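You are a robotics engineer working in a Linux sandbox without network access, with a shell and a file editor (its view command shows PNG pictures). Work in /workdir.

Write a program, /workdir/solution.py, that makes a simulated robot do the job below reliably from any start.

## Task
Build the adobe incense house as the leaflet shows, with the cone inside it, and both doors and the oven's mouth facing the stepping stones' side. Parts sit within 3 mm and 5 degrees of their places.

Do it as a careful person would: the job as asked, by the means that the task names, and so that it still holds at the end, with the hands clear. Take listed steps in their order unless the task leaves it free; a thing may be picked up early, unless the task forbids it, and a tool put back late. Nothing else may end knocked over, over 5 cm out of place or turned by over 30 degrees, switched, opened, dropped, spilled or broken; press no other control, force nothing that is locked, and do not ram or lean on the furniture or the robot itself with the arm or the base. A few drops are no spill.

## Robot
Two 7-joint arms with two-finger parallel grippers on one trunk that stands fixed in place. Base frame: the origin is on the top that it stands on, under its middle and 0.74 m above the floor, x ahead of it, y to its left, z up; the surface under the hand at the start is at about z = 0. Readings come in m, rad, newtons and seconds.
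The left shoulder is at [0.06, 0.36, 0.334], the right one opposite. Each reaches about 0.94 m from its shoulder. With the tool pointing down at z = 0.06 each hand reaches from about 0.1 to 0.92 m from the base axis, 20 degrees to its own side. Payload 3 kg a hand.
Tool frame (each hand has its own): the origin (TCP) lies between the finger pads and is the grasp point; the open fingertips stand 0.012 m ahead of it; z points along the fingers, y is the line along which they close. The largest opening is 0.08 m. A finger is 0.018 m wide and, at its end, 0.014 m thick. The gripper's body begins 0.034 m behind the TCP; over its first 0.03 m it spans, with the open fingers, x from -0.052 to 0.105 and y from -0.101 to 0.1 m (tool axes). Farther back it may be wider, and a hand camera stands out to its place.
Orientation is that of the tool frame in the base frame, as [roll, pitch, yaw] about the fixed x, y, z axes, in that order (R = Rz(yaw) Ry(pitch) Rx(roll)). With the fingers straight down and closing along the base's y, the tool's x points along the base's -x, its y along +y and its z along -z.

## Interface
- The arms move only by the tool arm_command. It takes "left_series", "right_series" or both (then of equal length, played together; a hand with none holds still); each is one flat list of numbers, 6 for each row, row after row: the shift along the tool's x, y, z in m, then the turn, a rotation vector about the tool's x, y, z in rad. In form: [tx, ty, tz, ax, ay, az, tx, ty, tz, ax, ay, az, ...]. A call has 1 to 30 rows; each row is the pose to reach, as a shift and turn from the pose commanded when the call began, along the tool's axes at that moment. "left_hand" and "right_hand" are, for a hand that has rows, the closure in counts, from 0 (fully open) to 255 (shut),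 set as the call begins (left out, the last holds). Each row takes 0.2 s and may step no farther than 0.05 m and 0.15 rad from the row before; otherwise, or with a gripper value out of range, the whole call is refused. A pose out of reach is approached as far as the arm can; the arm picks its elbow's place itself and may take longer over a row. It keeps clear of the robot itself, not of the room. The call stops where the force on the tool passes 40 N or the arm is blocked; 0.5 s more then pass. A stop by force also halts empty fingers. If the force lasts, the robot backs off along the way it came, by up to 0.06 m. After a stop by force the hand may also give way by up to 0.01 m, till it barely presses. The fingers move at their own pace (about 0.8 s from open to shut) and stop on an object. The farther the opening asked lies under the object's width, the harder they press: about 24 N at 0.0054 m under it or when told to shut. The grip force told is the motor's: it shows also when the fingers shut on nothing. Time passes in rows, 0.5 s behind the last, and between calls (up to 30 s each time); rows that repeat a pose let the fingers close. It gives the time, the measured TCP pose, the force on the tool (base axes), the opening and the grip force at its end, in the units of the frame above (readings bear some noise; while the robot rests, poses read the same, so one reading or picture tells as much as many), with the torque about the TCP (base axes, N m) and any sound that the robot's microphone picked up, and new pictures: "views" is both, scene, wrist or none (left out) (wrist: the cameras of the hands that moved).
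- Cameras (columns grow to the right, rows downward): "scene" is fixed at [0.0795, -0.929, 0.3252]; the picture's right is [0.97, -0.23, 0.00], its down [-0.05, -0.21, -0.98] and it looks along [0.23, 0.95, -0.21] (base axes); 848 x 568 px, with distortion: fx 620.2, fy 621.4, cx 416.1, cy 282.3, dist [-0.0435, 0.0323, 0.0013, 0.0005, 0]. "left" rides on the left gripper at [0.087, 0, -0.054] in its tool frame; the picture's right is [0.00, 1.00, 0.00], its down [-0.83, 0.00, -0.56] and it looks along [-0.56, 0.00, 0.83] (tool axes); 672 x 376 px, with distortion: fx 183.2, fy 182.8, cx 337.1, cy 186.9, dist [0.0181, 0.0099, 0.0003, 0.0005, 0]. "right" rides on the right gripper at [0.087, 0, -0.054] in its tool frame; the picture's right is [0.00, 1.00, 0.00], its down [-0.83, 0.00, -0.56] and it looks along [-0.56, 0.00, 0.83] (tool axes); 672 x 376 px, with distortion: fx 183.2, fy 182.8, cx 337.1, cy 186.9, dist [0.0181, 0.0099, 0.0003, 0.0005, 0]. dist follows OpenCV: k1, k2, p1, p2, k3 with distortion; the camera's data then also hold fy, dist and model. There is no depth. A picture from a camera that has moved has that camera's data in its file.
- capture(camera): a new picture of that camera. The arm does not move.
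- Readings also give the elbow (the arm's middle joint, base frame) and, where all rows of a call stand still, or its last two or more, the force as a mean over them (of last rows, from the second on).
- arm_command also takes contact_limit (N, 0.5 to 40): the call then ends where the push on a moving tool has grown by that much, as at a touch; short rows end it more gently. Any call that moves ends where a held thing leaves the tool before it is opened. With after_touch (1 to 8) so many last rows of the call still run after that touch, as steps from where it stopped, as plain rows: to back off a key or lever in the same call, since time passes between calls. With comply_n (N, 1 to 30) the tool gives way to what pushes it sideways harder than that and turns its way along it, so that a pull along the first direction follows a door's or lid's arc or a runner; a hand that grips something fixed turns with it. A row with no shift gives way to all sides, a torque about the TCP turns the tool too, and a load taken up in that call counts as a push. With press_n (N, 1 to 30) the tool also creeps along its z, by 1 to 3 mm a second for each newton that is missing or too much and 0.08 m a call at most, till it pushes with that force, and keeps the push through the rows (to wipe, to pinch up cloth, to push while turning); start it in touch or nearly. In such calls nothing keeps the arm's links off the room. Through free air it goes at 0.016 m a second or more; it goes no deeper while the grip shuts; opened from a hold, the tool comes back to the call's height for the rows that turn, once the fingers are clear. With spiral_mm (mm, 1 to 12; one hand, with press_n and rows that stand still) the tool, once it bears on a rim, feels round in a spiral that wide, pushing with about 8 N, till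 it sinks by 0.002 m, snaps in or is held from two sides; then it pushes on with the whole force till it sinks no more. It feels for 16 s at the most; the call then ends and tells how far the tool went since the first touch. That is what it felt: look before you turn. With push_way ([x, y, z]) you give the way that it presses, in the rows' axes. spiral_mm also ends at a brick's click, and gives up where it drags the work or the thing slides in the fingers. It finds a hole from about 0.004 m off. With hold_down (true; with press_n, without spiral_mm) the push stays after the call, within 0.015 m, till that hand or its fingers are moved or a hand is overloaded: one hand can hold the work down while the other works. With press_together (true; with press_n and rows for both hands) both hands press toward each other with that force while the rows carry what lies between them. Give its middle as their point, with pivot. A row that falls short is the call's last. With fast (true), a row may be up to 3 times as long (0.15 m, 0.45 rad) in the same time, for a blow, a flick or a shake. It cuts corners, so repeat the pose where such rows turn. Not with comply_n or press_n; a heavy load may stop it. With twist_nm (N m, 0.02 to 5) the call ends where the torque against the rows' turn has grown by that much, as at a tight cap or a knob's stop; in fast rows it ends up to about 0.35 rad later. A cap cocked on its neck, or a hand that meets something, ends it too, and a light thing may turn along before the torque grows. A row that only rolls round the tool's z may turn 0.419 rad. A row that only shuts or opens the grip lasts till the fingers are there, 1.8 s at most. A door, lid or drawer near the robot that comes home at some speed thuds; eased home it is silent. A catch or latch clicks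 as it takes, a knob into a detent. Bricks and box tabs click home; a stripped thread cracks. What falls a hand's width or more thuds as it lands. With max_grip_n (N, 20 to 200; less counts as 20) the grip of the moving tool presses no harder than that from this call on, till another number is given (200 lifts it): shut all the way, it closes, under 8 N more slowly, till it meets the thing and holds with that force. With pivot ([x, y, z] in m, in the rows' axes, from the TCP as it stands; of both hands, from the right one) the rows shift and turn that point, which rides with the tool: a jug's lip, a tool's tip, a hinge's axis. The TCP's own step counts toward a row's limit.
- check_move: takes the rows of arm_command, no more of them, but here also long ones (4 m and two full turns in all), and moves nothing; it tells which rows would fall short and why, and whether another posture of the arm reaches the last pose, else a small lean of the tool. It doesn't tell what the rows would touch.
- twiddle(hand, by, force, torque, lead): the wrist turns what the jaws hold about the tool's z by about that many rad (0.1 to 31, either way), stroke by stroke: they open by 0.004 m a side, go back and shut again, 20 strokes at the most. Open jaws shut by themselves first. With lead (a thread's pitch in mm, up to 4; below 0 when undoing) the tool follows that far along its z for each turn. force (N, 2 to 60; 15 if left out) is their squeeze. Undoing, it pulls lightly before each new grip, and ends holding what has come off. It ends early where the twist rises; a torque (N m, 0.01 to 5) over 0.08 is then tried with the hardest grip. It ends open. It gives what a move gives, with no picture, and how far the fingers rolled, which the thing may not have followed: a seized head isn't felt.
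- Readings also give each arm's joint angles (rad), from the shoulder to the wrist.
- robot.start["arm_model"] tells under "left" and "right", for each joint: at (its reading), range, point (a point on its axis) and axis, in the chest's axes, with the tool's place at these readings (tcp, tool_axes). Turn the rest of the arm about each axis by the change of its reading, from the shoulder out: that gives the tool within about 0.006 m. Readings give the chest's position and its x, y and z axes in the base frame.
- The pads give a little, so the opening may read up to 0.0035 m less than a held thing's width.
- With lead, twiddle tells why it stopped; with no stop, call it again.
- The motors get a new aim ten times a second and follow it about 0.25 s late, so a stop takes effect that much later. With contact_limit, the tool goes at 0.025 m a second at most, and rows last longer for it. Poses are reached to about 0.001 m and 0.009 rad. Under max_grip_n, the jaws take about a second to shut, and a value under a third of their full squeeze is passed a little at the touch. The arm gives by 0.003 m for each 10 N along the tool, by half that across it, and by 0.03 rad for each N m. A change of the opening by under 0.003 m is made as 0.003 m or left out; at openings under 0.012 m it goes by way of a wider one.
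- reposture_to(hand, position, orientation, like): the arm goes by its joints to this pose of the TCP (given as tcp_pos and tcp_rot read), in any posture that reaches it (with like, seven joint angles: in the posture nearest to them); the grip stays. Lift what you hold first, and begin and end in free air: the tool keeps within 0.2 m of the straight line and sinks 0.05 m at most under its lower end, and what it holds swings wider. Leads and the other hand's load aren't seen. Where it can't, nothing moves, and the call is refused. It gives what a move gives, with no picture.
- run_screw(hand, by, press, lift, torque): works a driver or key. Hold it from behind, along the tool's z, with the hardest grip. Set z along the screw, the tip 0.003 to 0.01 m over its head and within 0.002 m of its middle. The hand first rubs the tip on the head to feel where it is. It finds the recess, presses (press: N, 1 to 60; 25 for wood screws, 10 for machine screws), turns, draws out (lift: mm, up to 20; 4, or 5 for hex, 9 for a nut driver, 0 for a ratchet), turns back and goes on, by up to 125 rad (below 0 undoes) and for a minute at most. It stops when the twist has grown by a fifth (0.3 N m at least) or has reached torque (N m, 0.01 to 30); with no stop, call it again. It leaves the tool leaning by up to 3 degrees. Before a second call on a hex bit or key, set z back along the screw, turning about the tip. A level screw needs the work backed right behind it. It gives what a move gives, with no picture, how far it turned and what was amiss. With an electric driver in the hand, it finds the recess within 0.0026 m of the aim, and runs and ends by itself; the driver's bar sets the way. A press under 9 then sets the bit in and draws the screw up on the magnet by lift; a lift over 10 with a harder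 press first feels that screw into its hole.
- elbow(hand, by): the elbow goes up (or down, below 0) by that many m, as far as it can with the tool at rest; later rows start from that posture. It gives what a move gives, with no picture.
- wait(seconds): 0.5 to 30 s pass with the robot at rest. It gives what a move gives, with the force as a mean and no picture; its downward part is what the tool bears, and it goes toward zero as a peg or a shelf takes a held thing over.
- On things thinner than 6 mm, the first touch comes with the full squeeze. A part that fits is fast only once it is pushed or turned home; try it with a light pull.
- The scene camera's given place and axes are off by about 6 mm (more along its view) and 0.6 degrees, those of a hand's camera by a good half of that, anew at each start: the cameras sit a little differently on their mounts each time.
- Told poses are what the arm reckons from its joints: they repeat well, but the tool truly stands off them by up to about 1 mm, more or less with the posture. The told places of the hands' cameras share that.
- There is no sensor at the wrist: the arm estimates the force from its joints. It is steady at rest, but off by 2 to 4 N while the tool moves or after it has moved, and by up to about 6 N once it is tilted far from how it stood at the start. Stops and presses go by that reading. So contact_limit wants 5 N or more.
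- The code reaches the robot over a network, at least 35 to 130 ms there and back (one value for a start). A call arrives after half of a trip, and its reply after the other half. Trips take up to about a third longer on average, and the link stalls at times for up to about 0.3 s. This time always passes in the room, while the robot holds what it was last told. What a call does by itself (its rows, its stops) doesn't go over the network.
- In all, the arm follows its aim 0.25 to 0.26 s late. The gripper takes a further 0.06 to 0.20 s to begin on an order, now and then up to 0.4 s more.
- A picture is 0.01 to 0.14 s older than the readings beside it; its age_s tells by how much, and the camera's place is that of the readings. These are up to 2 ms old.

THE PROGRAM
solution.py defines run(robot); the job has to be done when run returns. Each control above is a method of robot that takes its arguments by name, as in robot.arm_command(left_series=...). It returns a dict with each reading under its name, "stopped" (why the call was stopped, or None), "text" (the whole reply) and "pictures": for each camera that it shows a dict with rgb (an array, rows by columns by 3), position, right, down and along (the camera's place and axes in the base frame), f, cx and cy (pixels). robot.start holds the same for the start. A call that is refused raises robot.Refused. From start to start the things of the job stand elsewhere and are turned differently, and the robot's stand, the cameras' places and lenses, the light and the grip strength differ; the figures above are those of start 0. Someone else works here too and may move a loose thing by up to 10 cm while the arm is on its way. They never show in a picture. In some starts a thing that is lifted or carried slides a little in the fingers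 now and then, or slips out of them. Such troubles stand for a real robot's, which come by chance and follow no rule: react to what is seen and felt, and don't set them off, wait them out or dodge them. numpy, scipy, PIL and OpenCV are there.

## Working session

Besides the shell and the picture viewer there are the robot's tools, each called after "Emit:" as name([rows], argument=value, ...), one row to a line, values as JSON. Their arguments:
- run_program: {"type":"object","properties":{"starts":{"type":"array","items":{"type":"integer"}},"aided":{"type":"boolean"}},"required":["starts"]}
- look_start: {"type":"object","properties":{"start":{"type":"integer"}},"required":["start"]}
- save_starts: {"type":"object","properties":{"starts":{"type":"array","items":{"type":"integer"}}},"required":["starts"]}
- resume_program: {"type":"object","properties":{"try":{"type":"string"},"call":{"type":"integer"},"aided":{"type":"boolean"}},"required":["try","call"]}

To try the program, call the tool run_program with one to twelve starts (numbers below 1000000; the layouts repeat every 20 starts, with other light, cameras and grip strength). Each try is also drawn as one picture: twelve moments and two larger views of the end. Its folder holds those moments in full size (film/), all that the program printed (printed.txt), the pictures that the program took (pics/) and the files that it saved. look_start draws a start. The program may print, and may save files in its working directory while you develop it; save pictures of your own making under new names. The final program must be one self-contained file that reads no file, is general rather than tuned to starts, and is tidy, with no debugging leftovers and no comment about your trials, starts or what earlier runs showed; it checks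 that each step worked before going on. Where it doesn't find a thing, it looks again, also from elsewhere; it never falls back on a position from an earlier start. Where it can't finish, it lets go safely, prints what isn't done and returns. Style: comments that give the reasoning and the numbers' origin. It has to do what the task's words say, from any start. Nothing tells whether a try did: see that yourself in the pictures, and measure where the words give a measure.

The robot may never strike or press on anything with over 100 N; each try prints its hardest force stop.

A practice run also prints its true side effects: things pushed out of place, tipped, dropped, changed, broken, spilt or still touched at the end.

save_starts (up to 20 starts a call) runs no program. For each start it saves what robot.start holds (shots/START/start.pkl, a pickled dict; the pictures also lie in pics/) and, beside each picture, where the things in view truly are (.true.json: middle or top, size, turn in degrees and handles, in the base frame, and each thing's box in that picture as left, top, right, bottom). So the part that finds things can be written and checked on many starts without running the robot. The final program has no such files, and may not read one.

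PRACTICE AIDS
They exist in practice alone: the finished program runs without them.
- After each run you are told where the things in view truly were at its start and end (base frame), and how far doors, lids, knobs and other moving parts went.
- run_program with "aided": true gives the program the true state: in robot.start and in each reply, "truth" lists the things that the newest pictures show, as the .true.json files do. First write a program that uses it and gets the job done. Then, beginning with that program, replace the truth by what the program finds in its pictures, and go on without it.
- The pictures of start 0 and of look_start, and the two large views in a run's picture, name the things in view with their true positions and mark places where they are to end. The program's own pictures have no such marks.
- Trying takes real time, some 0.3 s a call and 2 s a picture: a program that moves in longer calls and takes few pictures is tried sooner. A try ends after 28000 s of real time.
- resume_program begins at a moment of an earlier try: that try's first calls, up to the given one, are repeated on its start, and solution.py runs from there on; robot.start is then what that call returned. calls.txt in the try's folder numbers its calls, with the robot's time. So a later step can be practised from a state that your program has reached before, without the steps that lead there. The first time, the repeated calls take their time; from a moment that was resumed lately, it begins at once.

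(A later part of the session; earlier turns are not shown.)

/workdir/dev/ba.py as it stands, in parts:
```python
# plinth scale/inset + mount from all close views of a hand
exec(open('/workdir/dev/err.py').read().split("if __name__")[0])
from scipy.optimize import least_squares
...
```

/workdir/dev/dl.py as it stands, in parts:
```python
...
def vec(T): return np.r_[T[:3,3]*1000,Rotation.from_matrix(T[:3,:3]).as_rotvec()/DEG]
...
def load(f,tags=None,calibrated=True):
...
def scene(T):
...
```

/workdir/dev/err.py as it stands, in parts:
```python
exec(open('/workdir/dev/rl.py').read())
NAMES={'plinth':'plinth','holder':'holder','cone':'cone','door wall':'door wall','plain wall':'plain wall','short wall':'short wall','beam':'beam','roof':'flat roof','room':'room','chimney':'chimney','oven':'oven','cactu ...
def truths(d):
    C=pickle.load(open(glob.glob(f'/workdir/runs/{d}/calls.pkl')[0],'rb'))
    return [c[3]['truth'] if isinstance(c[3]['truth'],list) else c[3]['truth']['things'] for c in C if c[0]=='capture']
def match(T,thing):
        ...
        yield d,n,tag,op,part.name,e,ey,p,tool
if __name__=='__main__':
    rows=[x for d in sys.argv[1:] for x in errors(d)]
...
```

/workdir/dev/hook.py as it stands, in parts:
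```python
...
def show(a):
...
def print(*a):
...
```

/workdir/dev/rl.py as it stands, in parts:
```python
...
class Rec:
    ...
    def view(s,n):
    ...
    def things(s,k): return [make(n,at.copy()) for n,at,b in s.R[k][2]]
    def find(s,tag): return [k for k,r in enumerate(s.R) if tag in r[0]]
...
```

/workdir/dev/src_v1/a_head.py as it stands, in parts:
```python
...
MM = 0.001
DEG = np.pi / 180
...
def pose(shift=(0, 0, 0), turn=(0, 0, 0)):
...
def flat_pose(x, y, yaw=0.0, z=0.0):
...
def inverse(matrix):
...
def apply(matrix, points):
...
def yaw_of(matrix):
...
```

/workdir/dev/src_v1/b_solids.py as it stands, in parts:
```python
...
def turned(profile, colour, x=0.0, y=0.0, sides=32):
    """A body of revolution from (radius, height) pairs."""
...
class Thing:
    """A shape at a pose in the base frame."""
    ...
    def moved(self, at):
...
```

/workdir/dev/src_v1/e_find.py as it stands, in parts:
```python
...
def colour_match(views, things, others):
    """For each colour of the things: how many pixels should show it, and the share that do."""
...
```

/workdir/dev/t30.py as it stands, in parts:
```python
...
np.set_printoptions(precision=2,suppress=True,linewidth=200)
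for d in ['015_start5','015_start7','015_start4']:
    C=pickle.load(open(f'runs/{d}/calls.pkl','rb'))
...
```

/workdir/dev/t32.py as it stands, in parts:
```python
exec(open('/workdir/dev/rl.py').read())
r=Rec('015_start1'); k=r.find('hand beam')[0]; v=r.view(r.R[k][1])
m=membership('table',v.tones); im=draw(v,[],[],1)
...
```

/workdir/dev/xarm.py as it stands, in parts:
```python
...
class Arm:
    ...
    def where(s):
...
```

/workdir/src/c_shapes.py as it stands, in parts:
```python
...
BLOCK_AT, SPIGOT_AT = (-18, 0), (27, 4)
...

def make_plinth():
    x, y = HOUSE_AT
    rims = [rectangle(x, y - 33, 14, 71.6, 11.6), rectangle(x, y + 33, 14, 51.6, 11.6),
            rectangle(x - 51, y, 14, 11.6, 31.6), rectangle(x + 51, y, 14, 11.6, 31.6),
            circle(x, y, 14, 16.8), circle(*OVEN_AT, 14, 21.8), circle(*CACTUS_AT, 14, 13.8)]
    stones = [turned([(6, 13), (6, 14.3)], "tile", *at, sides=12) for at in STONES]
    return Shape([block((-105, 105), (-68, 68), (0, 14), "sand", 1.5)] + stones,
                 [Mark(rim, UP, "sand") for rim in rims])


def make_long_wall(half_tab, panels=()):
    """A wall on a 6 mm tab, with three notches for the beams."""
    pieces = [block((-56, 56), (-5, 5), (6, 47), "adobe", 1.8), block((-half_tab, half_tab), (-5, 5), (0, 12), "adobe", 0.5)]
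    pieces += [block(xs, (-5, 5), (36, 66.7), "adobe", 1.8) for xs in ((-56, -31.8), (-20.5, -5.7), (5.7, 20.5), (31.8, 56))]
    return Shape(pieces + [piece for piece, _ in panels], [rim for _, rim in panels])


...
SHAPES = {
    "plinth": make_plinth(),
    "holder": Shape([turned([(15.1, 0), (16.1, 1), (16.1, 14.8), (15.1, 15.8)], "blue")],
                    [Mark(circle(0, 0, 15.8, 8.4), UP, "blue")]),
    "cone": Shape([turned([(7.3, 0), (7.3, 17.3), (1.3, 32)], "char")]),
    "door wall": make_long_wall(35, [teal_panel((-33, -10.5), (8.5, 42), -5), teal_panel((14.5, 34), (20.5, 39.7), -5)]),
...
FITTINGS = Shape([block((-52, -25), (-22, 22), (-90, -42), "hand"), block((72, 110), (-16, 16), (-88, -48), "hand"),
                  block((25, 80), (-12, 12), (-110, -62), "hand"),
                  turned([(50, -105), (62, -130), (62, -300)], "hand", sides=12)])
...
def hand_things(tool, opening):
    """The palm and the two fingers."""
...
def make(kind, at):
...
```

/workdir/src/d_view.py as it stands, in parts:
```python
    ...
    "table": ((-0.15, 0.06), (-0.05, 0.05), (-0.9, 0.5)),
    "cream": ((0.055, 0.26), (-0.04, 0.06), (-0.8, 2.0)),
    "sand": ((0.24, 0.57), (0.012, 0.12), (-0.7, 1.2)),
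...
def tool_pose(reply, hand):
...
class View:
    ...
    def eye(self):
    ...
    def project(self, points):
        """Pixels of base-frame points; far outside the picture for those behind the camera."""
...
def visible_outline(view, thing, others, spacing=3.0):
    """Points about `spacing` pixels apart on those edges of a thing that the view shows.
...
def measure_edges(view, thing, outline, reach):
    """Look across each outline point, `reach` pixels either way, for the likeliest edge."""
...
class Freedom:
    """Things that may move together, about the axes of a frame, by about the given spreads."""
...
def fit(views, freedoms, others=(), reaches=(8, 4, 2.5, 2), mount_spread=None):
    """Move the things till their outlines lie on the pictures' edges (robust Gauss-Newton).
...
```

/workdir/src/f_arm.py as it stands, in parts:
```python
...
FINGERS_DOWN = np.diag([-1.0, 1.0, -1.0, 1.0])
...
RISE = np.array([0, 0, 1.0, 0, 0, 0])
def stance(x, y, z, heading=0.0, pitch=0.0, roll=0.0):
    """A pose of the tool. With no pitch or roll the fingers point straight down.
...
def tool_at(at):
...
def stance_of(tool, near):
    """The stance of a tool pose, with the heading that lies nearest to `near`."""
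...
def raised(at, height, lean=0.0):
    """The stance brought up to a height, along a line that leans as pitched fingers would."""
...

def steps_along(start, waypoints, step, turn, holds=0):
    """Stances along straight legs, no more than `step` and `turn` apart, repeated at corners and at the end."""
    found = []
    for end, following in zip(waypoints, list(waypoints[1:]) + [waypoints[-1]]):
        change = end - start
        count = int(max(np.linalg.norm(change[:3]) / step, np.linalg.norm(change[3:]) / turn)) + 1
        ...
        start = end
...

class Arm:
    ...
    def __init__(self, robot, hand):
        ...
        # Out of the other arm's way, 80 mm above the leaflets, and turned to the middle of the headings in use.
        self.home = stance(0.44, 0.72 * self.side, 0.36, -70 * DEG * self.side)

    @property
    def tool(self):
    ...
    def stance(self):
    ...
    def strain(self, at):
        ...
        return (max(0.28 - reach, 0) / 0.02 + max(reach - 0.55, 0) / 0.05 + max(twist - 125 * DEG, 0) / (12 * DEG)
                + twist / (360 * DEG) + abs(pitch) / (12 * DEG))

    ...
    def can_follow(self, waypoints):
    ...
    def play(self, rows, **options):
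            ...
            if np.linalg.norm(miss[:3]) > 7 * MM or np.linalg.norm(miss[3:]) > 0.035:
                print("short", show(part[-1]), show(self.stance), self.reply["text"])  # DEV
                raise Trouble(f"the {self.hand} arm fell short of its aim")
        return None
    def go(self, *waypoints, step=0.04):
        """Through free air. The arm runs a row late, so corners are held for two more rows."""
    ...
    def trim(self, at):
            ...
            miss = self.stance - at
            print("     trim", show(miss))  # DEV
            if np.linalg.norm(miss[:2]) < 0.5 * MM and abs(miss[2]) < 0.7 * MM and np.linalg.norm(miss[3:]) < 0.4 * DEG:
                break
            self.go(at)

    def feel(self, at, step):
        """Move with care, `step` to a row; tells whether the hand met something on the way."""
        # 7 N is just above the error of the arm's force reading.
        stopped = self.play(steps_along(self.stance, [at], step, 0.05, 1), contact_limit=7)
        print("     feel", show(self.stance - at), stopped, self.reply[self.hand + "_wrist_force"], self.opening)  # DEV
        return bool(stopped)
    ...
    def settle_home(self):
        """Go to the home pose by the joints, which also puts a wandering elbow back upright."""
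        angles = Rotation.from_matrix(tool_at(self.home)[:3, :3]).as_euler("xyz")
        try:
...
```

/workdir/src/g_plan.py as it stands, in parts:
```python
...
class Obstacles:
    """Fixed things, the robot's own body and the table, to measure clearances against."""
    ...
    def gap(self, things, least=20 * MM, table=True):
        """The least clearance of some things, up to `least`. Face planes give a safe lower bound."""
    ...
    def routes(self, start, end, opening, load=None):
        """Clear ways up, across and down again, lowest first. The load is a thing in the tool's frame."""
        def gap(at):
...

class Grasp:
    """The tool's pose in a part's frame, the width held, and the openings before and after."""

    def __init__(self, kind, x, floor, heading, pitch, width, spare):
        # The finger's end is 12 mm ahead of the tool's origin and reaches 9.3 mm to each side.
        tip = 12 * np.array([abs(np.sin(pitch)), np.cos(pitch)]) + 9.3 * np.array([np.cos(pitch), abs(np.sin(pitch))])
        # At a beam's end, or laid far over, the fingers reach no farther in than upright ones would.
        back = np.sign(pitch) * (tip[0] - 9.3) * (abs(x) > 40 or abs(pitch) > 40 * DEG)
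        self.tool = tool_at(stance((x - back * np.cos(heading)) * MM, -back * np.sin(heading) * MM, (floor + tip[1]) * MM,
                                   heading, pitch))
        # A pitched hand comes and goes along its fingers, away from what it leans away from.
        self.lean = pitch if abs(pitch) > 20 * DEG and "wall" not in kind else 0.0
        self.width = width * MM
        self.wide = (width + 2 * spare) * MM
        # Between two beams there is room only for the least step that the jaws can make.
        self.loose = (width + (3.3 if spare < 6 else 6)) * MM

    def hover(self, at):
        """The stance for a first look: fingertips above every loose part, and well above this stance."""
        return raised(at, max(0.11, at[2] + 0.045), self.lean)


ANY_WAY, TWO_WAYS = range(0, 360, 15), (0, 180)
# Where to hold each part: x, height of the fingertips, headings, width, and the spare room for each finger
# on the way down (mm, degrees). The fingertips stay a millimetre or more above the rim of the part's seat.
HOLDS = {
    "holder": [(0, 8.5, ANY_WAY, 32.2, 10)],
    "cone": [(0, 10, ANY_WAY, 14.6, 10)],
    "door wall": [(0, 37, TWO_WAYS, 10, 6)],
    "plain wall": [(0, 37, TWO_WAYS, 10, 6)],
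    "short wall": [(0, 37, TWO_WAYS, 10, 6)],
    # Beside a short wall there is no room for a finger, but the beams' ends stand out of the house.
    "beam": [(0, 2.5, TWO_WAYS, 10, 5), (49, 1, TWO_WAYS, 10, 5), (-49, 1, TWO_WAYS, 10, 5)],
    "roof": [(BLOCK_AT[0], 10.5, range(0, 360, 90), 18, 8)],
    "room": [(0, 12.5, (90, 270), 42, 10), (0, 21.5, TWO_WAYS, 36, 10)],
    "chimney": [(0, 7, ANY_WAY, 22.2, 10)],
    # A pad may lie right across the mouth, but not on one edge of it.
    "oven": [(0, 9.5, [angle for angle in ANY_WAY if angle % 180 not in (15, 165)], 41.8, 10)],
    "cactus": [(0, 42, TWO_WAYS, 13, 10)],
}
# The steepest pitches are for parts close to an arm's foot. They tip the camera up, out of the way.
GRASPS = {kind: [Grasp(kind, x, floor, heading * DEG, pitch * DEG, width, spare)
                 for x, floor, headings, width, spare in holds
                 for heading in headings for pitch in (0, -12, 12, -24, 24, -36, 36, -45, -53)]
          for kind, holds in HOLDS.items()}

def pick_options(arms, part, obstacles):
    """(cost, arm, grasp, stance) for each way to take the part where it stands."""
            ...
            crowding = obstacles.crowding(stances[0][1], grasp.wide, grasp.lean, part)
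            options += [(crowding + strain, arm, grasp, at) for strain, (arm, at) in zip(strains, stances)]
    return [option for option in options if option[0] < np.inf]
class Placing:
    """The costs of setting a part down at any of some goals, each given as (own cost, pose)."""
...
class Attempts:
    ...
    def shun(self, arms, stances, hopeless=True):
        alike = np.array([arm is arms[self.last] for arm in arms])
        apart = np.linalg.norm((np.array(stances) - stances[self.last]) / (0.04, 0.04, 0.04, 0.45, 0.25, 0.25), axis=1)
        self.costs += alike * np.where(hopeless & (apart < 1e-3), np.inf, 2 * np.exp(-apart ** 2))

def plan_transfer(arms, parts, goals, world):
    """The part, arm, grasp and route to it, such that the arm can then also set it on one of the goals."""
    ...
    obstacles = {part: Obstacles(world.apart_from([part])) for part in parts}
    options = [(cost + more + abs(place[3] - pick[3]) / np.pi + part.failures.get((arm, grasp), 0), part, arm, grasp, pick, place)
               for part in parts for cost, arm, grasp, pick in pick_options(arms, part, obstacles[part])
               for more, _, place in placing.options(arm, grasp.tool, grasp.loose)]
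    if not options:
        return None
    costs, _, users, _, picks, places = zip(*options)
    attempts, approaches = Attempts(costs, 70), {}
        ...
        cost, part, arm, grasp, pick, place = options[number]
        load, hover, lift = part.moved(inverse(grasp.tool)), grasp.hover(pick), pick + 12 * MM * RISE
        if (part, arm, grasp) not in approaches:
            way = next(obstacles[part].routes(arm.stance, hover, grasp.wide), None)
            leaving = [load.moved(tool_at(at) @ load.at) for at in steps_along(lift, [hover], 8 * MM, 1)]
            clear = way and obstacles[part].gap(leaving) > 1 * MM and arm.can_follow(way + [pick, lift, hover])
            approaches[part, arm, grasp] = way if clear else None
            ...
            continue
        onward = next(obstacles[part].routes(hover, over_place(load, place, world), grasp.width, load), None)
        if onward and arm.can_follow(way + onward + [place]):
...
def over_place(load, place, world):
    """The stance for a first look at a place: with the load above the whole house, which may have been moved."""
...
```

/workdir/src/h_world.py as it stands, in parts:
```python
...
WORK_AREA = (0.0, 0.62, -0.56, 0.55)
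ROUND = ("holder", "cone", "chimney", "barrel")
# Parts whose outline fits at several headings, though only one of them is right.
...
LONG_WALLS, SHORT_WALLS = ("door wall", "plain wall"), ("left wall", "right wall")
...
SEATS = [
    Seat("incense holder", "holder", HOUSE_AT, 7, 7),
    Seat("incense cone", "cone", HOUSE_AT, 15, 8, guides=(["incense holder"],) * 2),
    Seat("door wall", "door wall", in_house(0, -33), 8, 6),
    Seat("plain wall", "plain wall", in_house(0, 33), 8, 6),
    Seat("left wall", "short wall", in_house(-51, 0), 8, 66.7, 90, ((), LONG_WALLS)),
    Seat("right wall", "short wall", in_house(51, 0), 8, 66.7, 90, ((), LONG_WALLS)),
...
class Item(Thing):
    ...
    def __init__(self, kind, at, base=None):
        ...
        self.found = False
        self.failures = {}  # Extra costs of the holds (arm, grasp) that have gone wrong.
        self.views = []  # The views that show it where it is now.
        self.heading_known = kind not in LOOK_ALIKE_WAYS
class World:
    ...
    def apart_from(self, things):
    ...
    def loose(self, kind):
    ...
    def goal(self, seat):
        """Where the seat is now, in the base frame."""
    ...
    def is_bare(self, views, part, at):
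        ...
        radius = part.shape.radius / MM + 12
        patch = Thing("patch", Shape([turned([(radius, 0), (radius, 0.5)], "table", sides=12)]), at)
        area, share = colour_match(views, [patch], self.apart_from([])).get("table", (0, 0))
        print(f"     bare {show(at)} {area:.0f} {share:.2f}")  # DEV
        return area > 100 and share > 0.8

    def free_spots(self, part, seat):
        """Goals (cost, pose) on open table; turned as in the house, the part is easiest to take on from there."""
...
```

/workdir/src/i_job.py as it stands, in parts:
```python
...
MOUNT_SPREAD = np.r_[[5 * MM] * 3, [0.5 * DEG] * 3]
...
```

View /workdir/pics/a.png

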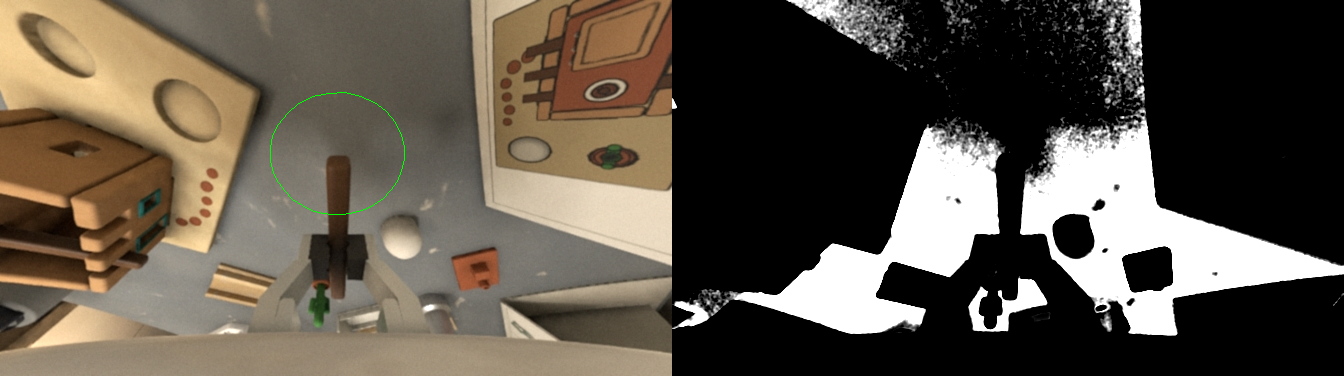

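```bash
cd /workdir && export OMP_NUM_THREADS=1 OPENBLAS_NUM_THREADS=1; cat > dev/t33.py <<'E'
exec(open('/workdir/dev/err.py').read().split("if __name__")[0])
ROUNDING,ZP,PZ=map(float,sys.argv[1:4])
src=open('src/c_shapes.py').read(); i=src.index('def make_plinth'); exec(src[i:src.index('def make_long_wall')].replace('"sand", 1.5',f'"sand", {ROUNDING}')); SHAPES['plinth']=make_plinth()
out=[]
for d in ['015_start1','015_start3','015_start4','015_start5','015_start7','015_start8']:
    r=Rec(d); TT=truths(d); cache={}
    def V(n):
        if n not in cache: cache[n]=r.view(n)
        return cache[n]
    pl=[t for t in r.things(0) if t.name=='plinth'][0]
    for h,ns in(('left',(6,7,8)),('right',(15,16,17))):
        at=flat_pose(*pl.at[:2,3],yaw_of(pl.at)); r.M[h].error=r.M[h].error
        f=Freedom([make('plinth',at)],at,(15*MM,15*MM,ZP*MM),(0.15*DEG,0.15*DEG,6*DEG)); fit([V(n) for n in ns],[f],reaches=(4,3,2,2),mount_spread=MOUNT_SPREAD)
    for k,(tag,n,items,fr) in enumerate(r.R):
        if not(tag.startswith('measure') and k and r.R[k-1][0]==tag and k+2<len(r.R) and r.R[k+2][0].startswith('house') and r.R[k+1][0].startswith('house')): continue
        T=r.things(k); v=V(n); part=min([t for t in T if t.name==fr[0][0]],key=lambda t:np.linalg.norm(t.centre-v.tool[:3,3]))
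        level={'door wall':9,'plain wall':9,'short wall':9,'beam':14}.get(part.name,0)*MM
        part.at=pose((0,0,level-part.at[2,3]))@part.at
        f=Freedom([part],part.at,(5*MM,5*MM,PZ*MM),(0,0,0 if part.name in ROUND+('oven','cactus') else 8*DEG)); fit([V(n-1),v],[f],[t for t in T if t is not part],reaches=(4,2.5,2))
        ax=flat_pose(0,0,yaw_of(v.tool@FINGERS_DOWN))[:3,:3]; a=match(TT[n],part); e0=(part.centre-a['centre'])@ax*1000
        # tool at grip
        C=pickle.load(open(f'runs/{d}/calls.pkl','rb')); ci=[i for i,c in enumerate(C) if c[0]=='capture'][n]
        gi=next(i for i in range(ci,len(C)) if C[i][2].get(v.hand+'_hand')==255); tool=tool_pose(C[gi-1][3],v.hand)
        g=min(GRASPS[part.name],key=lambda g:np.linalg.norm(inverse(tool)@part.at@g.tool-np.eye(4)))
        off=(inverse(tool)@part.at@g.tool)[:3,3]*(1,0,1); held=pose(off)@inverse(g.tool)
        w=V(r.R[k+2][1]); T2=r.things(k+2); p2=min([t for t in T2 if t.name==part.name],key=lambda t:np.linalg.norm(t.centre-w.tool[:3,3])); p2.at=w.tool@held
        house=[t for t,it in zip(T2,r.R[k+2][2]) if t.name=='plinth' or it[2]=='plinth']; P=house[0]
        f=Freedom(house,P.at,(3*MM,3*MM,1*MM),np.array([0.3,0.3,2])*DEG); fit([w],[f],[t for t in T2 if t not in house],reaches=(4,2.5,2))
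        ax=flat_pose(0,0,yaw_of(w.tool@FINGERS_DOWN))[:3,:3]; a,b=match(TT[w.number if hasattr(w,'number') else r.R[k+2][1]],p2),match(TT[r.R[k+2][1]],P)
        e=(p2.centre-a['centre'])@ax*1000; ep=(apply(P.at,[0,0,0.007])-b['centre'])@ax*1000
        tr=p2.moved(p2.at); f=Freedom([tr],w.tool,(1.5*MM,0.3*MM,1.5*MM),np.array([0.4,2,0.4])*DEG); fit([w],[f],[t for t in T2 if t is not p2])
        o=visible_outline(w,tr,[t for t in T2 if t is not p2]); px=np.linalg.norm(w.project(apply(tr.at,o[0]))-w.project(apply(p2.at,o[0])),axis=1)
        out.append((part.name,np.r_[e0,e,ep,e-ep,np.sqrt((px**2).mean())],d))
for kind in NAMES:
    R=np.array([o[1] for o in out if o[0]==kind])
    if len(R): print(f'{kind:11s}{len(R):2d} pick',R.mean(0)[:3],'held',R.mean(0)[3:6],'plinth',R.mean(0)[6:9],'rel',R.mean(0)[9:12],'sd',R.std(0)[9:12],'px',np.sort(R[:,12])[-3:])
R=np.array([o[1] for o in out]); print('all',R.mean(0).round(2).tolist(),R.std(0).round(2).tolist())
E
(python3 dev/t33.py 1.5 0.7 0.7 > /tmp/a.txt &  python3 dev/t33.py 2.0 0.15 0.7 > /tmp/b.txt; wait); cat /tmp/a.txt /tmp/b.txt
```

```text
Traceback (most recent call last):
  File "/workdir/dev/t33.py", line 23, in <module>
    gi=next(i for i in range(ci,len(C)) if C[i][2].get(v.hand+'_hand')==255); tool=tool_pose(C[gi-1][3],v.hand)
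                                                                                   ~~~~~~~~~^^^^^^^^^^^^^^^^^^^
  File "/workdir/src/d_view.py", line 33, in tool_pose
    return pose(reply[hand + "_tcp_pos"], Rotation.from_euler("xyz", reply[hand + "_tcp_rot"]).as_rotvec())
                ~~~~~^^^^^^^^^^^^^^^^^^^
KeyError: 'right_tcp_pos'
Traceback (most recent call last):
  File "/workdir/dev/t33.py", line 23, in <module>
    gi=next(i for i in range(ci,len(C)) if C[i][2].get(v.hand+'_hand')==255); tool=tool_pose(C[gi-1][3],v.hand)
                                                                                   ~~~~~~~~~^^^^^^^^^^^^^^^^^^^
  File "/workdir/src/d_view.py", line 33, in tool_pose
    return pose(reply[hand + "_tcp_pos"], Rotation.from_euler("xyz", reply[hand + "_tcp_rot"]).as_rotvec())
                ~~~~~^^^^^^^^^^^^^^^^^^^
KeyError: 'right_tcp_pos'
```

```bash
cd /workdir && export OMP_NUM_THREADS=1 OPENBLAS_NUM_THREADS=1; sed -i "s/tool=tool_pose(C\[gi-1\]\[3\],v.hand)/tool=tool_pose([c for c in C[:gi] if 'left_tcp_pos' in c[3]][-1][3],v.hand)/" dev/t33.py; (python3 dev/t33.py 1.5 0.7 0.7 > /tmp/a.txt &  python3 dev/t33.py 2.0 0.15 0.7 > /tmp/b.txt; wait); cat /tmp/a.txt /tmp/b.txt
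```

```text
holder      6 pick [ 0.7  0.2  0.6] held [ 0.8  0.1  0.6] plinth [ 0.8  0.2  0.2] rel [ 0.0 -0.1  0.3] sd [ 0.6  0.3  0.3] px [ 0.6  0.9  1.0]
cone        6 pick [ 1.1 -0.2  0.2] held [ 0.8  0.0  0.1] plinth [ 0.4 -0.0 -0.0] rel [ 0.4  0.1  0.1] sd [ 0.4  0.5  0.5] px [ 0.4  1.1  1.4]
door wall   4 pick [ 0.6  0.5  0.5] held [ 0.2  0.4  0.4] plinth [ 0.0 -0.2  0.0] rel [ 0.1  0.6  0.4] sd [ 0.4  0.2  0.2] px [ 0.8  0.9  1.2]
plain wall  4 pick [ 0.3 -0.2  0.5] held [ 0.1  0.1  0.1] plinth [ 0.1 -0.1 -0.1] rel [-0.0  0.2  0.2] sd [ 0.2  0.2  0.4] px [ 0.9  1.1  2.1]
short wall  8 pick [ 0.4 -0.1  0.2] held [ 0.3  0.1 -0.0] plinth [ 0.0 -0.1 -0.1] rel [ 0.3  0.2  0.0] sd [ 0.5  0.2  0.6] px [ 0.8  1.0  1.3]
beam        9 pick [ 1.1 -0.1  0.1] held [ 0.9 -0.0  0.3] plinth [ 0.1 -0.1 -0.1] rel [ 0.8  0.0  0.4] sd [ 0.7  0.3  1.0] px [ 1.7  2.2  4.4]
roof        2 pick [ 0.7 -0.1 -0.4] held [ 1.1  0.1 -0.0] plinth [ 0.4  0.1 -0.1] rel [ 0.7 -0.0  0.1] sd [ 0.0  0.0  0.3] px [ 0.3  0.8]
room        2 pick [ 0.1 -0.4  1.0] held [ 0.5 -0.2  0.7] plinth [ 0.1 -0.3 -0.0] rel [ 0.4  0.1  0.8] sd [ 0.6  0.3  0.2] px [ 0.6  0.8]
chimney     1 pick [ 0.5  0.3  0.7] held [ 0.2 -0.1  0.3] plinth [ 0.1 -0.2  0.4] rel [ 0.2  0.1 -0.0] sd [ 0.0  0.0  0.0] px [ 0.9]
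oven        1 pick [ 0.7  0.3  0.5] held [ 0.0 -0.1  0.6] plinth [-0.3  0.4  0.5] rel [ 0.3 -0.5  0.2] sd [ 0.0  0.0  0.0] px [ 0.9]
cactus      1 pick [ 0.1  0.5  0.5] held [ 0.7 -0.2  0.9] plinth [ 0.4 -0.2  0.4] rel [ 0.3  0.1  0.4] sd [ 0.0  0.0  0.0] px [ 0.5]
all [0.69, 0.01, 0.33, 0.58, 0.06, 0.27, 0.22, -0.05, 0.01, 0.36, 0.11, 0.26, 0.88] [0.6, 0.42, 0.33, 0.67, 0.33, 0.61, 0.4, 0.31, 0.33, 0.57, 0.36, 0.62, 0.72]
holder      6 pick [ 0.8  0.2  0.6] held [ 0.8  0.1  0.5] plinth [ 0.8  0.2  0.3] rel [-0.0 -0.1  0.2] sd [ 0.6  0.4  0.3] px [ 0.6  1.0  1.0]
cone        6 pick [ 1.1 -0.2  0.2] held [ 0.8  0.0  0.1] plinth [ 0.5 -0.0  0.1] rel [ 0.3  0.1  0.0] sd [ 0.4  0.5  0.5] px [ 0.4  1.1  1.4]
door wall   4 pick [ 0.6  0.5  0.5] held [ 0.2  0.4  0.4] plinth [ 0.1 -0.1  0.2] rel [ 0.2  0.6  0.2] sd [ 0.4  0.2  0.1] px [ 0.8  0.8  1.1]
plain wall  4 pick [ 0.4 -0.2  0.5] held [ 0.1  0.1  0.1] plinth [ 0.1 -0.1  0.0] rel [-0.0  0.2  0.1] sd [ 0.2  0.2  0.4] px [ 0.9  1.1  1.9]
short wall  8 pick [ 0.5 -0.1  0.2] held [ 0.4  0.1 -0.0] plinth [ 0.1 -0.1 -0.0] rel [ 0.3  0.2 -0.0] sd [ 0.6  0.2  0.6] px [ 0.8  1.0  1.3]
beam        9 pick [ 1.1 -0.1  0.1] held [ 0.9 -0.0  0.3] plinth [ 0.1 -0.1 -0.0] rel [ 0.8  0.0  0.3] sd [ 0.7  0.3  1.0] px [ 1.8  2.3  4.4]
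roof        2 pick [ 0.7 -0.1 -0.4] held [ 1.1  0.1 -0.0] plinth [ 0.4  0.1 -0.1] rel [ 0.7 -0.1  0.1] sd [ 0.0  0.0  0.3] px [ 0.3  0.8]
room        2 pick [ 0.1 -0.4  1.0] held [ 0.6 -0.2  0.7] plinth [ 0.2 -0.3  0.0] rel [ 0.4  0.1  0.7] sd [ 0.5  0.3  0.2] px [ 0.6  0.8]
chimney     1 pick [ 0.5  0.3  0.7] held [ 0.3 -0.1  0.3] plinth [ 0.1 -0.1  0.4] rel [ 0.2  0.1 -0.1] sd [ 0.0  0.0  0.0] px [ 0.9]
oven        1 pick [ 0.7  0.4  0.5] held [ 0.0 -0.1  0.6] plinth [-0.2  0.3  0.5] rel [ 0.2 -0.4  0.1] sd [ 0.0  0.0  0.0] px [ 1.0]
cactus      1 pick [ 0.2  0.5  0.5] held [ 0.7 -0.2  0.9] plinth [ 0.2 -0.2  0.5] rel [ 0.5  0.0  0.4] sd [ 0.0  0.0  0.0] px [ 0.5]
all [0.71, 0.01, 0.32, 0.6, 0.06, 0.26, 0.25, -0.03, 0.09, 0.35, 0.09, 0.16, 0.88] [0.59, 0.42, 0.33, 0.67, 0.33, 0.61, 0.4, 0.31, 0.32, 0.58, 0.36, 0.62, 0.71]
```

```bash
cd /workdir && export OMP_NUM_THREADS=1 OPENBLAS_NUM_THREADS=1; cat > dev/t34.py <<'E'
exec(open('/workdir/dev/rl.py').read())
import collections
S=collections.defaultdict(list)
for d in sys.argv[1:]:
    r=Rec(d)
    for k in r.find('house'):
        v=r.view(r.R[k][1]); T=r.things(k)
        for t,it in zip(T,r.R[k][2]):
            if it[2]=='plinth':
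                O=[u for u in T if u is not t]; o=visible_outline(v,t,O)
                if len(o[0])<20: continue
                n,tg,w=measure_edges(v,t,o,2.5); s=(w>0).mean()
                a,c=max(colour_match([v],[t],O).values(),default=(0,1))
                S[t.name].append((round(s,2),round(c,2),len(w),d[-1]+'#'+str(r.R[k][1])))
for k,v in S.items(): print(k,len(v),'edge',[(float(a),float(b),c,d) for a,b,c,d in sorted(v)[:22:3]],'\n      colour',[(float(b),d) for a,b,c,d in sorted(v,key=lambda x:x[1])[:12:2]])
E
(python3 dev/t34.py 015_start7 015_start4 015_start1 > /tmp/a.txt &  python3 dev/t34.py 015_start3 > /tmp/b.txt; wait); cat /tmp/a.txt; grep -A1 'door wall' /tmp/b.txt
```

```text
holder 27 edge [(0.84, 0.85, 25, '1#26'), (1.0, 0.68, 22, '7#40'), (1.0, 0.72, 26, '1#36'), (1.0, 0.75, 27, '1#31'), (1.0, 0.79, 24, '7#35'), (1.0, 0.82, 22, '4#36'), (1.0, 0.83, 23, '1#50'), (1.0, 0.85, 44, '1#25')] 
      colour [(0.64, '7#57'), (0.7, '7#41'), (0.72, '4#32'), (0.73, '7#56'), (0.76, '7#36'), (0.79, '7#35')]
cone 6 edge [(0.91, 0.63, 23, '7#40'), (1.0, 0.59, 22, '7#35')] 
      colour [(0.51, '4#36'), (0.59, '7#35'), (0.63, '1#36')]
door wall 61 edge [(0.9, 0.74, 50, '7#82'), (0.94, 0.95, 116, '7#89'), (0.97, 0.78, 36, '7#81'), (0.98, 0.81, 42, '7#70'), (0.99, 0.65, 97, '4#42'), (0.99, 0.83, 135, '4#37'), (0.99, 0.92, 116, '4#74'), (1.0, 0.39, 34, '4#60')] 
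      colour [(0.25, '4#57'), (0.39, '4#60'), (0.59, '7#56'), (0.65, '4#42'), (0.68, '4#65'), (0.7, '7#66')]
plain wall 55 edge [(0.92, 0.96, 213, '7#46'), (0.98, 0.93, 178, '4#42'), (0.99, 0.89, 119, '7#65'), (0.99, 0.97, 113, '4#56'), (0.99, 0.97, 167, '7#47'), (1.0, 0.66, 54, '7#52'), (1.0, 0.71, 55, '7#51'), (1.0, 0.74, 61, '7#77')] 
      colour [(0.61, '7#94'), (0.68, '7#87'), (0.71, '4#65'), (0.73, '4#66'), (0.75, '7#76'), (0.79, '4#67')]
short wall 59 edge [(0.43, 0.59, 23, '7#61'), (0.74, 0.69, 27, '1#47'), (0.81, 0.6, 89, '7#56'), (0.94, 0.7, 72, '1#52'), (0.96, 0.49, 50, '7#67'), (0.97, 0.84, 37, '4#47'), (0.98, 0.82, 61, '7#57'), (0.99, 0.62, 67, '7#56')] 
      colour [(0.44, '7#66'), (0.5, '7#65'), (0.59, '7#61'), (0.6, '7#62'), (0.63, '7#57'), (0.67, '1#51')]
beam 49 edge [(0.61, 0.43, 44, '4#65'), (0.87, 0.4, 39, '7#70'), (0.91, 0.71, 32, '7#80'), (0.95, 0.59, 40, '4#67'), (0.96, 0.59, 24, '7#87'), (0.99, 0.89, 67, '7#66'), (1.0, 0.49, 71, '7#66'), (1.0, 0.59, 25, '7#72')] 
      colour [(0.34, '7#71'), (0.43, '4#65'), (0.46, '7#67'), (0.49, '7#66'), (0.52, '7#60'), (0.52, '7#65')]
roof 11 edge [(0.46, 0.93, 52, '7#88'), (1.0, 0.77, 23, '7#82'), (1.0, 0.83, 31, '4#74'), (1.0, 0.87, 33, '4#72')] 
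      colour [(0.77, '7#82'), (0.8, '7#76'), (0.83, '4#74'), (0.85, '7#77'), (0.9, '7#89'), (0.93, '7#88')]
room 3 edge [(0.97, 0.98, 37, '7#87')] 
      colour [(0.87, '7#82'), (0.98, '7#87')]
chimney 4 edge [(0.85, 0.89, 108, '7#89'), (1.0, 0.75, 63, '7#87')] 
      colour [(0.47, '7#94'), (0.89, '7#89')]
oven 3 edge [(1.0, 0.78, 38, '7#93')] 
      colour [(0.78, '7#93'), (0.85, '7#92')]
door wall 29 edge [(0.31, 0.36, 35, '3#61'), (0.37, 0.46, 260, '3#50'), (0.41, 0.4, 158, '3#77'), (0.47, 0.41, 149, '3#101'), (0.51, 0.66, 57, '3#57'), (0.55, 0.78, 260, '3#49'), (0.65, 0.34, 23, '3#73'), (0.99, 0.93, 176, '3#48')] 
      colour [(0.34, '3#60'), (0.36, '3#61'), (0.4, '3#84'), (0.4, '3#99'), (0.41, '3#100'), (0.44, '3#65')]
```

```bash
cd /workdir && cp -r src dev/src_v2 && python3 - <<'E'
import re
def sub(f, a, b, n=1):
    s=open(f).read(); assert s.count(a)>=1, (f,a); assert n!=1 or s.count(a)==1,(f,a,s.count(a)); open(f,'w').write(s.replace(a,b))
# ---- shapes, view
sub('src/c_shapes.py','"sand", 1.5)] + stones','"sand", 2)] + stones')
sub('src/d_view.py','''    "cream": ((0.055''','''    "shaded table": ((-0.2, 0.2), (-0.06, 0.06), (-1.2, 0.5)),
    "cream": ((0.055''')
# ---- arm
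f='src/f_arm.py'
sub(f,'''def steps_along(''','''def likeness(stances, other):
    """1 for the same stance, falling to nothing over the distance in which an arm's reach can differ."""
    return np.exp(-(((stances - other) / (0.04, 0.04, 0.04, 0.45, 0.25, 0.25)) ** 2).sum(-1))


def steps_along(''')
sub(f,'''-70 * DEG * self.side)
''','''-70 * DEG * self.side)
        self.setbacks = []  # Stances at which something has gone wrong.
''')
sub(f,'''+ twist / (360 * DEG) + abs(pitch) / (12 * DEG))''','''+ twist / (360 * DEG) + abs(pitch) / (12 * DEG) + sum(2.5 * likeness(at, other) for other in self.setbacks))''')
sub(f,'''self.reply["text"])  # DEV
''','''self.reply["text"][-330:])  # DEV
                self.setbacks.append(rows[-1])
''')
sub(f,'''            print("     trim", show(miss))  # DEV
''','')
sub(f,'''            self.go(at)

    def feel''','''            self.go(at)
        print("     trim", show(self.stance - at))  # DEV

    def feel''')
sub(f,'''show(self.stance - at), stopped, self''','''show(self.stance - at), bool(stopped), self''')
sub(f,'''        """Go to the home pose by the joints, which also puts a wandering elbow back upright."""
''','''        """Go to the home pose by the joints, which also puts a wandering elbow back in its place.

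        The shoulder is wound so that the elbow is upright once the arm has swung in to the work."""
''')
# ---- plan
f='src/g_plan.py'
s=open(f).read()
i,j=s.index('class Grasp:'),s.index('def pick_options')
s=s[:i]+'''class Grasp:
    """The tool's pose in a part's frame, the width held, and the openings before and after."""

    def __init__(self, kind, x, floor, heading, pitch, width, spare, cost):
        # The finger's end is 12 mm ahead of the tool's origin and reaches 9.3 mm to each side.
        tip = 12 * np.array([abs(np.sin(pitch)), np.cos(pitch)]) + 9.3 * np.array([np.cos(pitch), abs(np.sin(pitch))])
        # At a beam's end the fingers reach no farther in than upright ones would. Laid far over, they
        # reach just past the part's middle, which keeps the hand off what it leans away from.
        reach = 9.3 if abs(x) > 40 else tip[0] if -40 * DEG < pitch < 28 * DEG else 6.5
        back = np.sign(pitch) * (tip[0] - reach)
        self.tool = tool_at(stance((x - back * np.cos(heading)) * MM, -back * np.sin(heading) * MM, (floor + tip[1]) * MM,
                                   heading, pitch))
        # A pitched hand comes and goes along its fingers.
        self.lean = pitch if abs(pitch) > 20 * DEG and "wall" not in kind else 0.0
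        self.width = width * MM
        self.wide = (width + 2 * spare) * MM
        # Between two beams there is room only for the least step that the jaws can make.
        self.loose = (width + (3.3 if spare < 6 else 6)) * MM
        self.cost = cost

    def hover(self, at):
        """The stance for a first look: fingertips above every loose part, and well above this stance."""
        return raised(at, max(0.11, at[2] + 0.045), self.lean)


ANY_WAY, TWO_WAYS, CROSSWAYS = range(0, 360, 15), (0, 180), (90, 270)
# A pad may lie right across the oven's mouth, but not on one edge of it.
OVEN_WAYS = [angle for angle in ANY_WAY if angle % 180 not in (15, 165)]
WALL_HOLDS = [(0, 37, TWO_WAYS, 10, 6, 0), (0, 52, TWO_WAYS, 10, 6, 3)]
# Where to hold each part: x, height of the fingertips, headings, width, the spare room for each finger on the
# way down (mm, degrees), and a cost. The free holds keep the fingertips a millimetre or more above the rim of
# the part's seat; the dear ones are for getting a part out of a tight spot.
HOLDS = {
    "holder": [(0, 8.5, ANY_WAY, 32.2, 10, 0), (0, 3.5, ANY_WAY, 32.2, 5, 4)],
    "cone": [(0, 10, ANY_WAY, 14.6, 10, 0), (0, 4, ANY_WAY, 14.6, 5, 4)],
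    "door wall": WALL_HOLDS,
    "plain wall": WALL_HOLDS,
    "short wall": WALL_HOLDS + [(0, 45, CROSSWAYS, 54, 5, 4)],
    # Beside a short wall there is no room for a finger, but the beams' ends stand out of the house.
    # A beam that points away from the camera is mostly hidden by the fingers.
    "beam": [(0, 2.5, TWO_WAYS, 10, 5, 0), (49, 1, [0], 10, 5, 0), (-49, 1, [180], 10, 5, 0),
             (49, 1, [180], 10, 5, 2), (-49, 1, [0], 10, 5, 2)],
    "roof": [(BLOCK_AT[0], 10.5, range(0, 360, 90), 18, 8, 0), (0, 1.5, TWO_WAYS, 54, 6, 4)],
    "room": [(0, 12.5, CROSSWAYS, 42, 10, 0), (0, 21.5, TWO_WAYS, 36, 10, 0), (0, 21.5, CROSSWAYS, 42, 5, 2)],
    "chimney": [(0, 7, ANY_WAY, 22.2, 10, 0), (0, 18, ANY_WAY, 21.4, 5, 3)],
    "oven": [(0, 9.5, OVEN_WAYS, 41.8, 10, 0), (0, 16, OVEN_WAYS, 41.8, 5, 3)],
    "cactus": [(0, 42, TWO_WAYS, 13, 10, 0), (0, 60, range(0, 360, 30), 13, 6, 5)],
}
# The steepest pitches are for parts close to an arm's foot. Negative ones tip the camera up, out of the way.
GRASPS = {kind: [Grasp(kind, x, floor, heading * DEG, pitch * DEG, width, spare, cost)
                 for x, floor, headings, width, spare, cost in holds
                 for heading in headings for pitch in (0, -12, 12, -24, 24, 30, -36, 36, -45, -53)]
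          for kind, holds in HOLDS.items()}


'''+s[j:]
s=s.replace("options += [(crowding + strain, arm","options += [(grasp.cost + crowding + strain, arm")
s=s.replace('''        apart = np.linalg.norm((np.array(stances) - stances[self.last]) / (0.04, 0.04, 0.04, 0.45, 0.25, 0.25), axis=1)
        self.costs += alike * np.where(hopeless & (apart < 1e-3), np.inf, 2 * np.exp(-apart ** 2))''','''        share = alike * likeness(np.array(stances), stances[self.last])
        self.costs += np.where(hopeless & (share > 0.9999), np.inf, 2 * share)''')
s=s.replace('''        alike = np.array([arm is arms[self.last] for arm in arms])
        share = alike * likeness''','''        share = np.array([arm is arms[self.last] for arm in arms]) * likeness''')
i,j=s.index('    options = [(cost + more + abs'),s.index('    if not options:\n        return None\n    costs')
s=s[:i]+'''    picks = [(*option, part) for part in parts for option in pick_options(arms, part, obstacles[part])]
    # Where there are many goals, one of the cheapest holds will suit one of them.
    options = [(cost + more + abs(place[3] - pick[3]) / np.pi, part, arm, grasp, pick, place)
               for cost, arm, grasp, pick, part in sorted(picks, key=lambda option: option[0])[:6000 // max(len(goals), 1)]
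               for more, _, place in placing.options(arm, grasp.tool, grasp.loose)]
'''+s[j:]
s=s.replace('''        load, hover, lift = part.moved(inverse(grasp.tool)), grasp.hover(pick), pick + 12 * MM * RISE
        if (part, arm, grasp) not in approaches:
            way = next(obstacles[part].routes(arm.stance, hover, grasp.wide), None)
            leaving = [load.moved(tool_at(at) @ load.at) for at in steps_along(lift, [hover], 8 * MM, 1)]
            clear = way and obstacles[part].gap(leaving) > 1 * MM and arm.can_follow(way + [pick, lift, hover])''','''        load, lift = part.moved(inverse(grasp.tool)), pick + part.lift * RISE
        top = grasp.hover(lift)
        if (part, arm, grasp) not in approaches:
            way = next(obstacles[part].routes(arm.stance, grasp.hover(pick), grasp.wide), None)
            leaving = [load.moved(tool_at(at) @ load.at) for at in steps_along(lift, [top], 8 * MM, 1)]
            clear = way and obstacles[part].gap(leaving) > 1 * MM and arm.can_follow(way + [pick, lift, top])''')
s=s.replace("routes(hover, over_place(load","routes(top, over_place(load")
open(f,'w').write(s)
# ---- world
f='src/h_world.py'
sub(f,'''        self.failures = {}  # Extra costs of the holds (arm, grasp) that have gone wrong.
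''','''        self.lift = FREE_LIFT  # How far it has to go straight up before it is free.
''')
sub(f,'''ROUND = (''','''FREE_LIFT = 12 * MM
ROUND = (''')
sub(f,'''66.7, 90, ((), LONG_WALLS)),''','''66.7, 90),''',2)
sub(f,'''turned([(radius, 0), (radius, 0.5)], "table", sides=12)]), at)
        area, share = colour_match(views, [patch], self.apart_from([])).get("table", (0, 0))
        print(f"     bare {show(at)} {area:.0f} {share:.2f}")  # DEV
''','''turned([(radius, 0), (radius, 0.5)], "shaded table", sides=12)]), at)
        area, share = colour_match(views, [patch], self.apart_from([])).get("shaded table", (0, 0))
''')
E
cat > dev/plan_dry.py <<'E'

def dry(robot, T, arms, only=None):
    w = World(); S = scene(T)
    for it in w.items:
        m = [t for t in S if t.name == it.name]
        if m: it.at = m[0].at; it.found = True; S.remove(m[0])
    w.is_bare = lambda views, part, at: at[1, 3] > -0.27
    def stage(parts, seat):
        goals = w.free_spots(parts[0], seat); p = plan_transfer(arms, parts, goals, w)
        if p:
            o = min(Placing(goals, Obstacles(w.apart_from([p[0]]))).options(p[1], p[2].tool, p[2].loose), key=lambda o: o[0]); p[0].at = goals[o[1]][1]
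        return p
    for seat in SEATS:
        parts = w.loose(seat.kind); t0 = time.time()
        if not parts: print("  missing", seat.kind); w.seated[seat.name] = make(seat.kind, w.goal(seat)); continue
        p = plan_transfer(arms, parts, w.goals(seat), w)
        if not p:
            print("  NO DIRECT PLAN", seat.name, round(time.time() - t0))
            p = stage(parts, seat)
            if not p: print("  NO PLAN AT ALL", seat.name, len(pick_options(arms, parts[0], Obstacles(w.apart_from(parts[:1])))))
            else:
                p = plan_transfer(arms, parts, w.goals(seat), w)
                if not p: print("  NO SECOND PLAN", seat.name)
        part = p[0] if p else parts[0]
        part.at = w.goal(seat); part.base = w.plinth; w.seated[seat.name] = part
E
export OMP_NUM_THREADS=1 OPENBLAS_NUM_THREADS=1; (python3 dev/t17.py 0 2 > /tmp/a.txt 2>&1 &  python3 dev/t17.py 13 19 > /tmp/b.txt 2>&1; wait); cat /tmp/a.txt /tmp/b.txt | grep -v 'cost [0-4]\.' | cut -c1-150
```

```text
== 0
  plan holder right cost 9.8 [193.1 326.5 23.5 161.0 30.0 0.0] [291.5 14.3 30.5 163.0 30.0 0.0] 9 5 0.18
  NO DIRECT PLAN incense cone 1
  NO PLAN AT ALL incense cone 0
  NO DIRECT PLAN flat roof 0
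  plan roof right cost 12.3 [502.0 -318.0 13.5 28.0 0.0 0.0] [200.0 180.0 13.5 88.0 0.0 0.0] 4 6 0.18
16 s
== 2
  plan beam left cost 5.5 [269.6 -360.0 27.0 -32.0 0.0 0.0] [273.3 -122.2 67.0 -2.0 0.0 0.0] 9 4 0.18
  plan beam left cost 8.3 [249.6 -392.0 27.0 -212.0 0.0 0.0] [274.2 -96.2 67.0 -182.0 0.0 0.0] 9 4 0.18
  plan chimney left cost 5.6 [356.0 -396.0 20.7 -57.0 12.0 0.0] [228.3 -121.6 91.1 -107.0 12.0 0.0] 9 5 0.18
  NO DIRECT PLAN dome oven 1
  plan oven left cost 13.0 [75.7 -234.9 24.5 -111.0 30.0 0.0] [327.5 239.7 24.5 -182.0 30.0 0.0] 9 7 0.18
  plan oven left cost 5.4 [440.0 300.0 28.0 -122.0 0.0 0.0] [177.7 -194.9 35.0 -92.0 0.0 0.0] 5 6 0.18
19 s
== 13
  plan short wall left cost 14.7 [478.0 142.6 76.1 90.0 -45.0 -0.0] [304.1 2.6 75.1 -1.0 -45.0 -0.0] 6 4 0.18
  NO DIRECT PLAN right wall 0
  plan short wall right cost 5.8 [478.0 62.0 66.0 0.0 0.0 0.0] [260.0 140.0 57.0 -1.0 0.0 0.0] 7 4 0.18
  plan roof right cost 8.0 [427.0 -399.1 24.2 -93.0 12.0 0.0] [294.9 -30.3 88.2 179.0 12.0 0.0] 4 6 0.18
  plan oven left cost 7.2 [432.0 -168.0 23.2 45.0 -12.0 0.0] [248.9 -149.5 30.2 -91.0 -12.0 0.0] 8 4 0.18
  plan cactus right cost 8.6 [484.0 -311.0 54.0 -107.0 0.0 0.0] [312.8 -152.6 61.0 89.0 0.0 0.0] 4 5 0.18
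21 s
== 19
  missing cone
  plan room left cost 8.8 [554.4 260.2 36.6 74.0 -45.0 0.0] [309.0 65.4 107.0 -90.0 -45.0 0.0] 4 5 0.18
  plan chimney left cost 7.8 [404.0 45.0 31.7 -158.0 12.0 -0.0] [313.0 29.0 102.1 -105.0 12.0 0.0] 6 3 0.18
  plan oven left cost 5.6 [397.0 -213.0 23.2 -229.0 -12.0 0.0] [265.0 -46.0 30.2 -90.0 -12.0 0.0] 8 5 0.18
  plan cactus right cost 6.2 [456.0 60.0 72.0 -22.0 0.0 0.0] [329.0 -48.0 79.0 120.0 0.0 0.0] 7 4 0.18
13 s
```

```bash
cd /workdir && export OMP_NUM_THREADS=1 OPENBLAS_NUM_THREADS=1; cat > dev/t35.py <<'E'
exec(open('/workdir/dev/dl.py').read())
LAY=pickle.load(open('dev/layouts.pkl','rb')); S=scene(LAY[0]); cone=[t for t in S if t.name=='cone'][0]; O=[t for t in S if t is not cone and np.linalg.norm(t.centre-cone.centre)<0.4]
print([(t.name,vec(t.at)) for t in O+[cone] if t.name in('leaflet','rack','cone')])
ob={i:Obstacles([t]) for i,t in enumerate(O)}; res=[]
for floor in (10,13):
  for h in range(0,360,15):
    for p in (0,-6,6,-12,12,-24,24,30,-36,-45,-53):
      for roll in (0,-10,10):
        g=Grasp('cone',0,floor,h*DEG,p*DEG,14.6,5,0); at=stance_of(flat_pose(*cone.at[:2,3])@g.tool,h*DEG); at[5]=roll*DEG
        worst=(1,'')
        for rise in (0,0.03,0.085):
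            tool=tool_at(raised(at,at[2]+rise,g.lean)); H=hand_things(tool,g.wide)[:1]+[Thing('h',FITTINGS,tool)]
            for i,o in ob.items(): worst=min(worst,(o.gap(H),O[i].name+str(rise)))
        res.append((round(worst[0]*1000,1),floor,h,p,roll,worst[1]))
for r in sorted(res)[::-1][:12]: print(r)
for r in sorted([r for r in res if r[4]==0])[::-1][:8]: print(r)
E
python3 dev/t35.py
```

```text
[('rack', array([348.0, 193.0,   0.0,   0.0,   0.0, -81.0])), ('leaflet', array([484.6, -47.1,   0.0,   0.0,   0.0,   3.0])), ('cone', array([ 479.0,  198.0,    0.0,    0.0,    0.0,  120.0]))]
(np.float64(8.7), 13, 75, -53, 10, 'cactus0')
(np.float64(5.8), 13, 60, -53, -10, 'short wall0')
(np.float64(5.7), 10, 75, -53, 10, 'cactus0')
(np.float64(5.7), 10, 60, -53, -10, 'cactus0')
(np.float64(4.8), 13, 75, -45, 10, 'leaflet0')
(np.float64(4.8), 10, 75, -45, 10, 'leaflet0')
(np.float64(2.7), 13, 60, -45, -10, 'short wall0')
(np.float64(2.7), 10, 60, -45, -10, 'short wall0')
(np.float64(1.1), 13, 180, -12, 0, 'leaflet0')
(np.float64(0.6), 13, 195, -24, 10, 'short wall0')
(np.float64(0.3), 13, 180, -24, 0, 'short wall0.03')
(np.float64(0.0), 13, 75, -53, 0, 'short wall0')
(np.float64(1.1), 13, 180, -12, 0, 'leaflet0')
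(np.float64(0.3), 13, 180, -24, 0, 'short wall0.03')
(np.float64(0.0), 13, 75, -53, 0, 'short wall0')
(np.float64(0.0), 10, 75, -53, 0, 'short wall0')
(np.float64(-0.3), 10, 180, -12, 0, 'leaflet0')
(np.float64(-1.1), 10, 180, -24, 0, 'short wall0.03')
(np.float64(-1.2), 13, 60, -53, 0, 'leaflet0')
(np.float64(-1.2), 10, 60, -53, 0, 'leaflet0')
```

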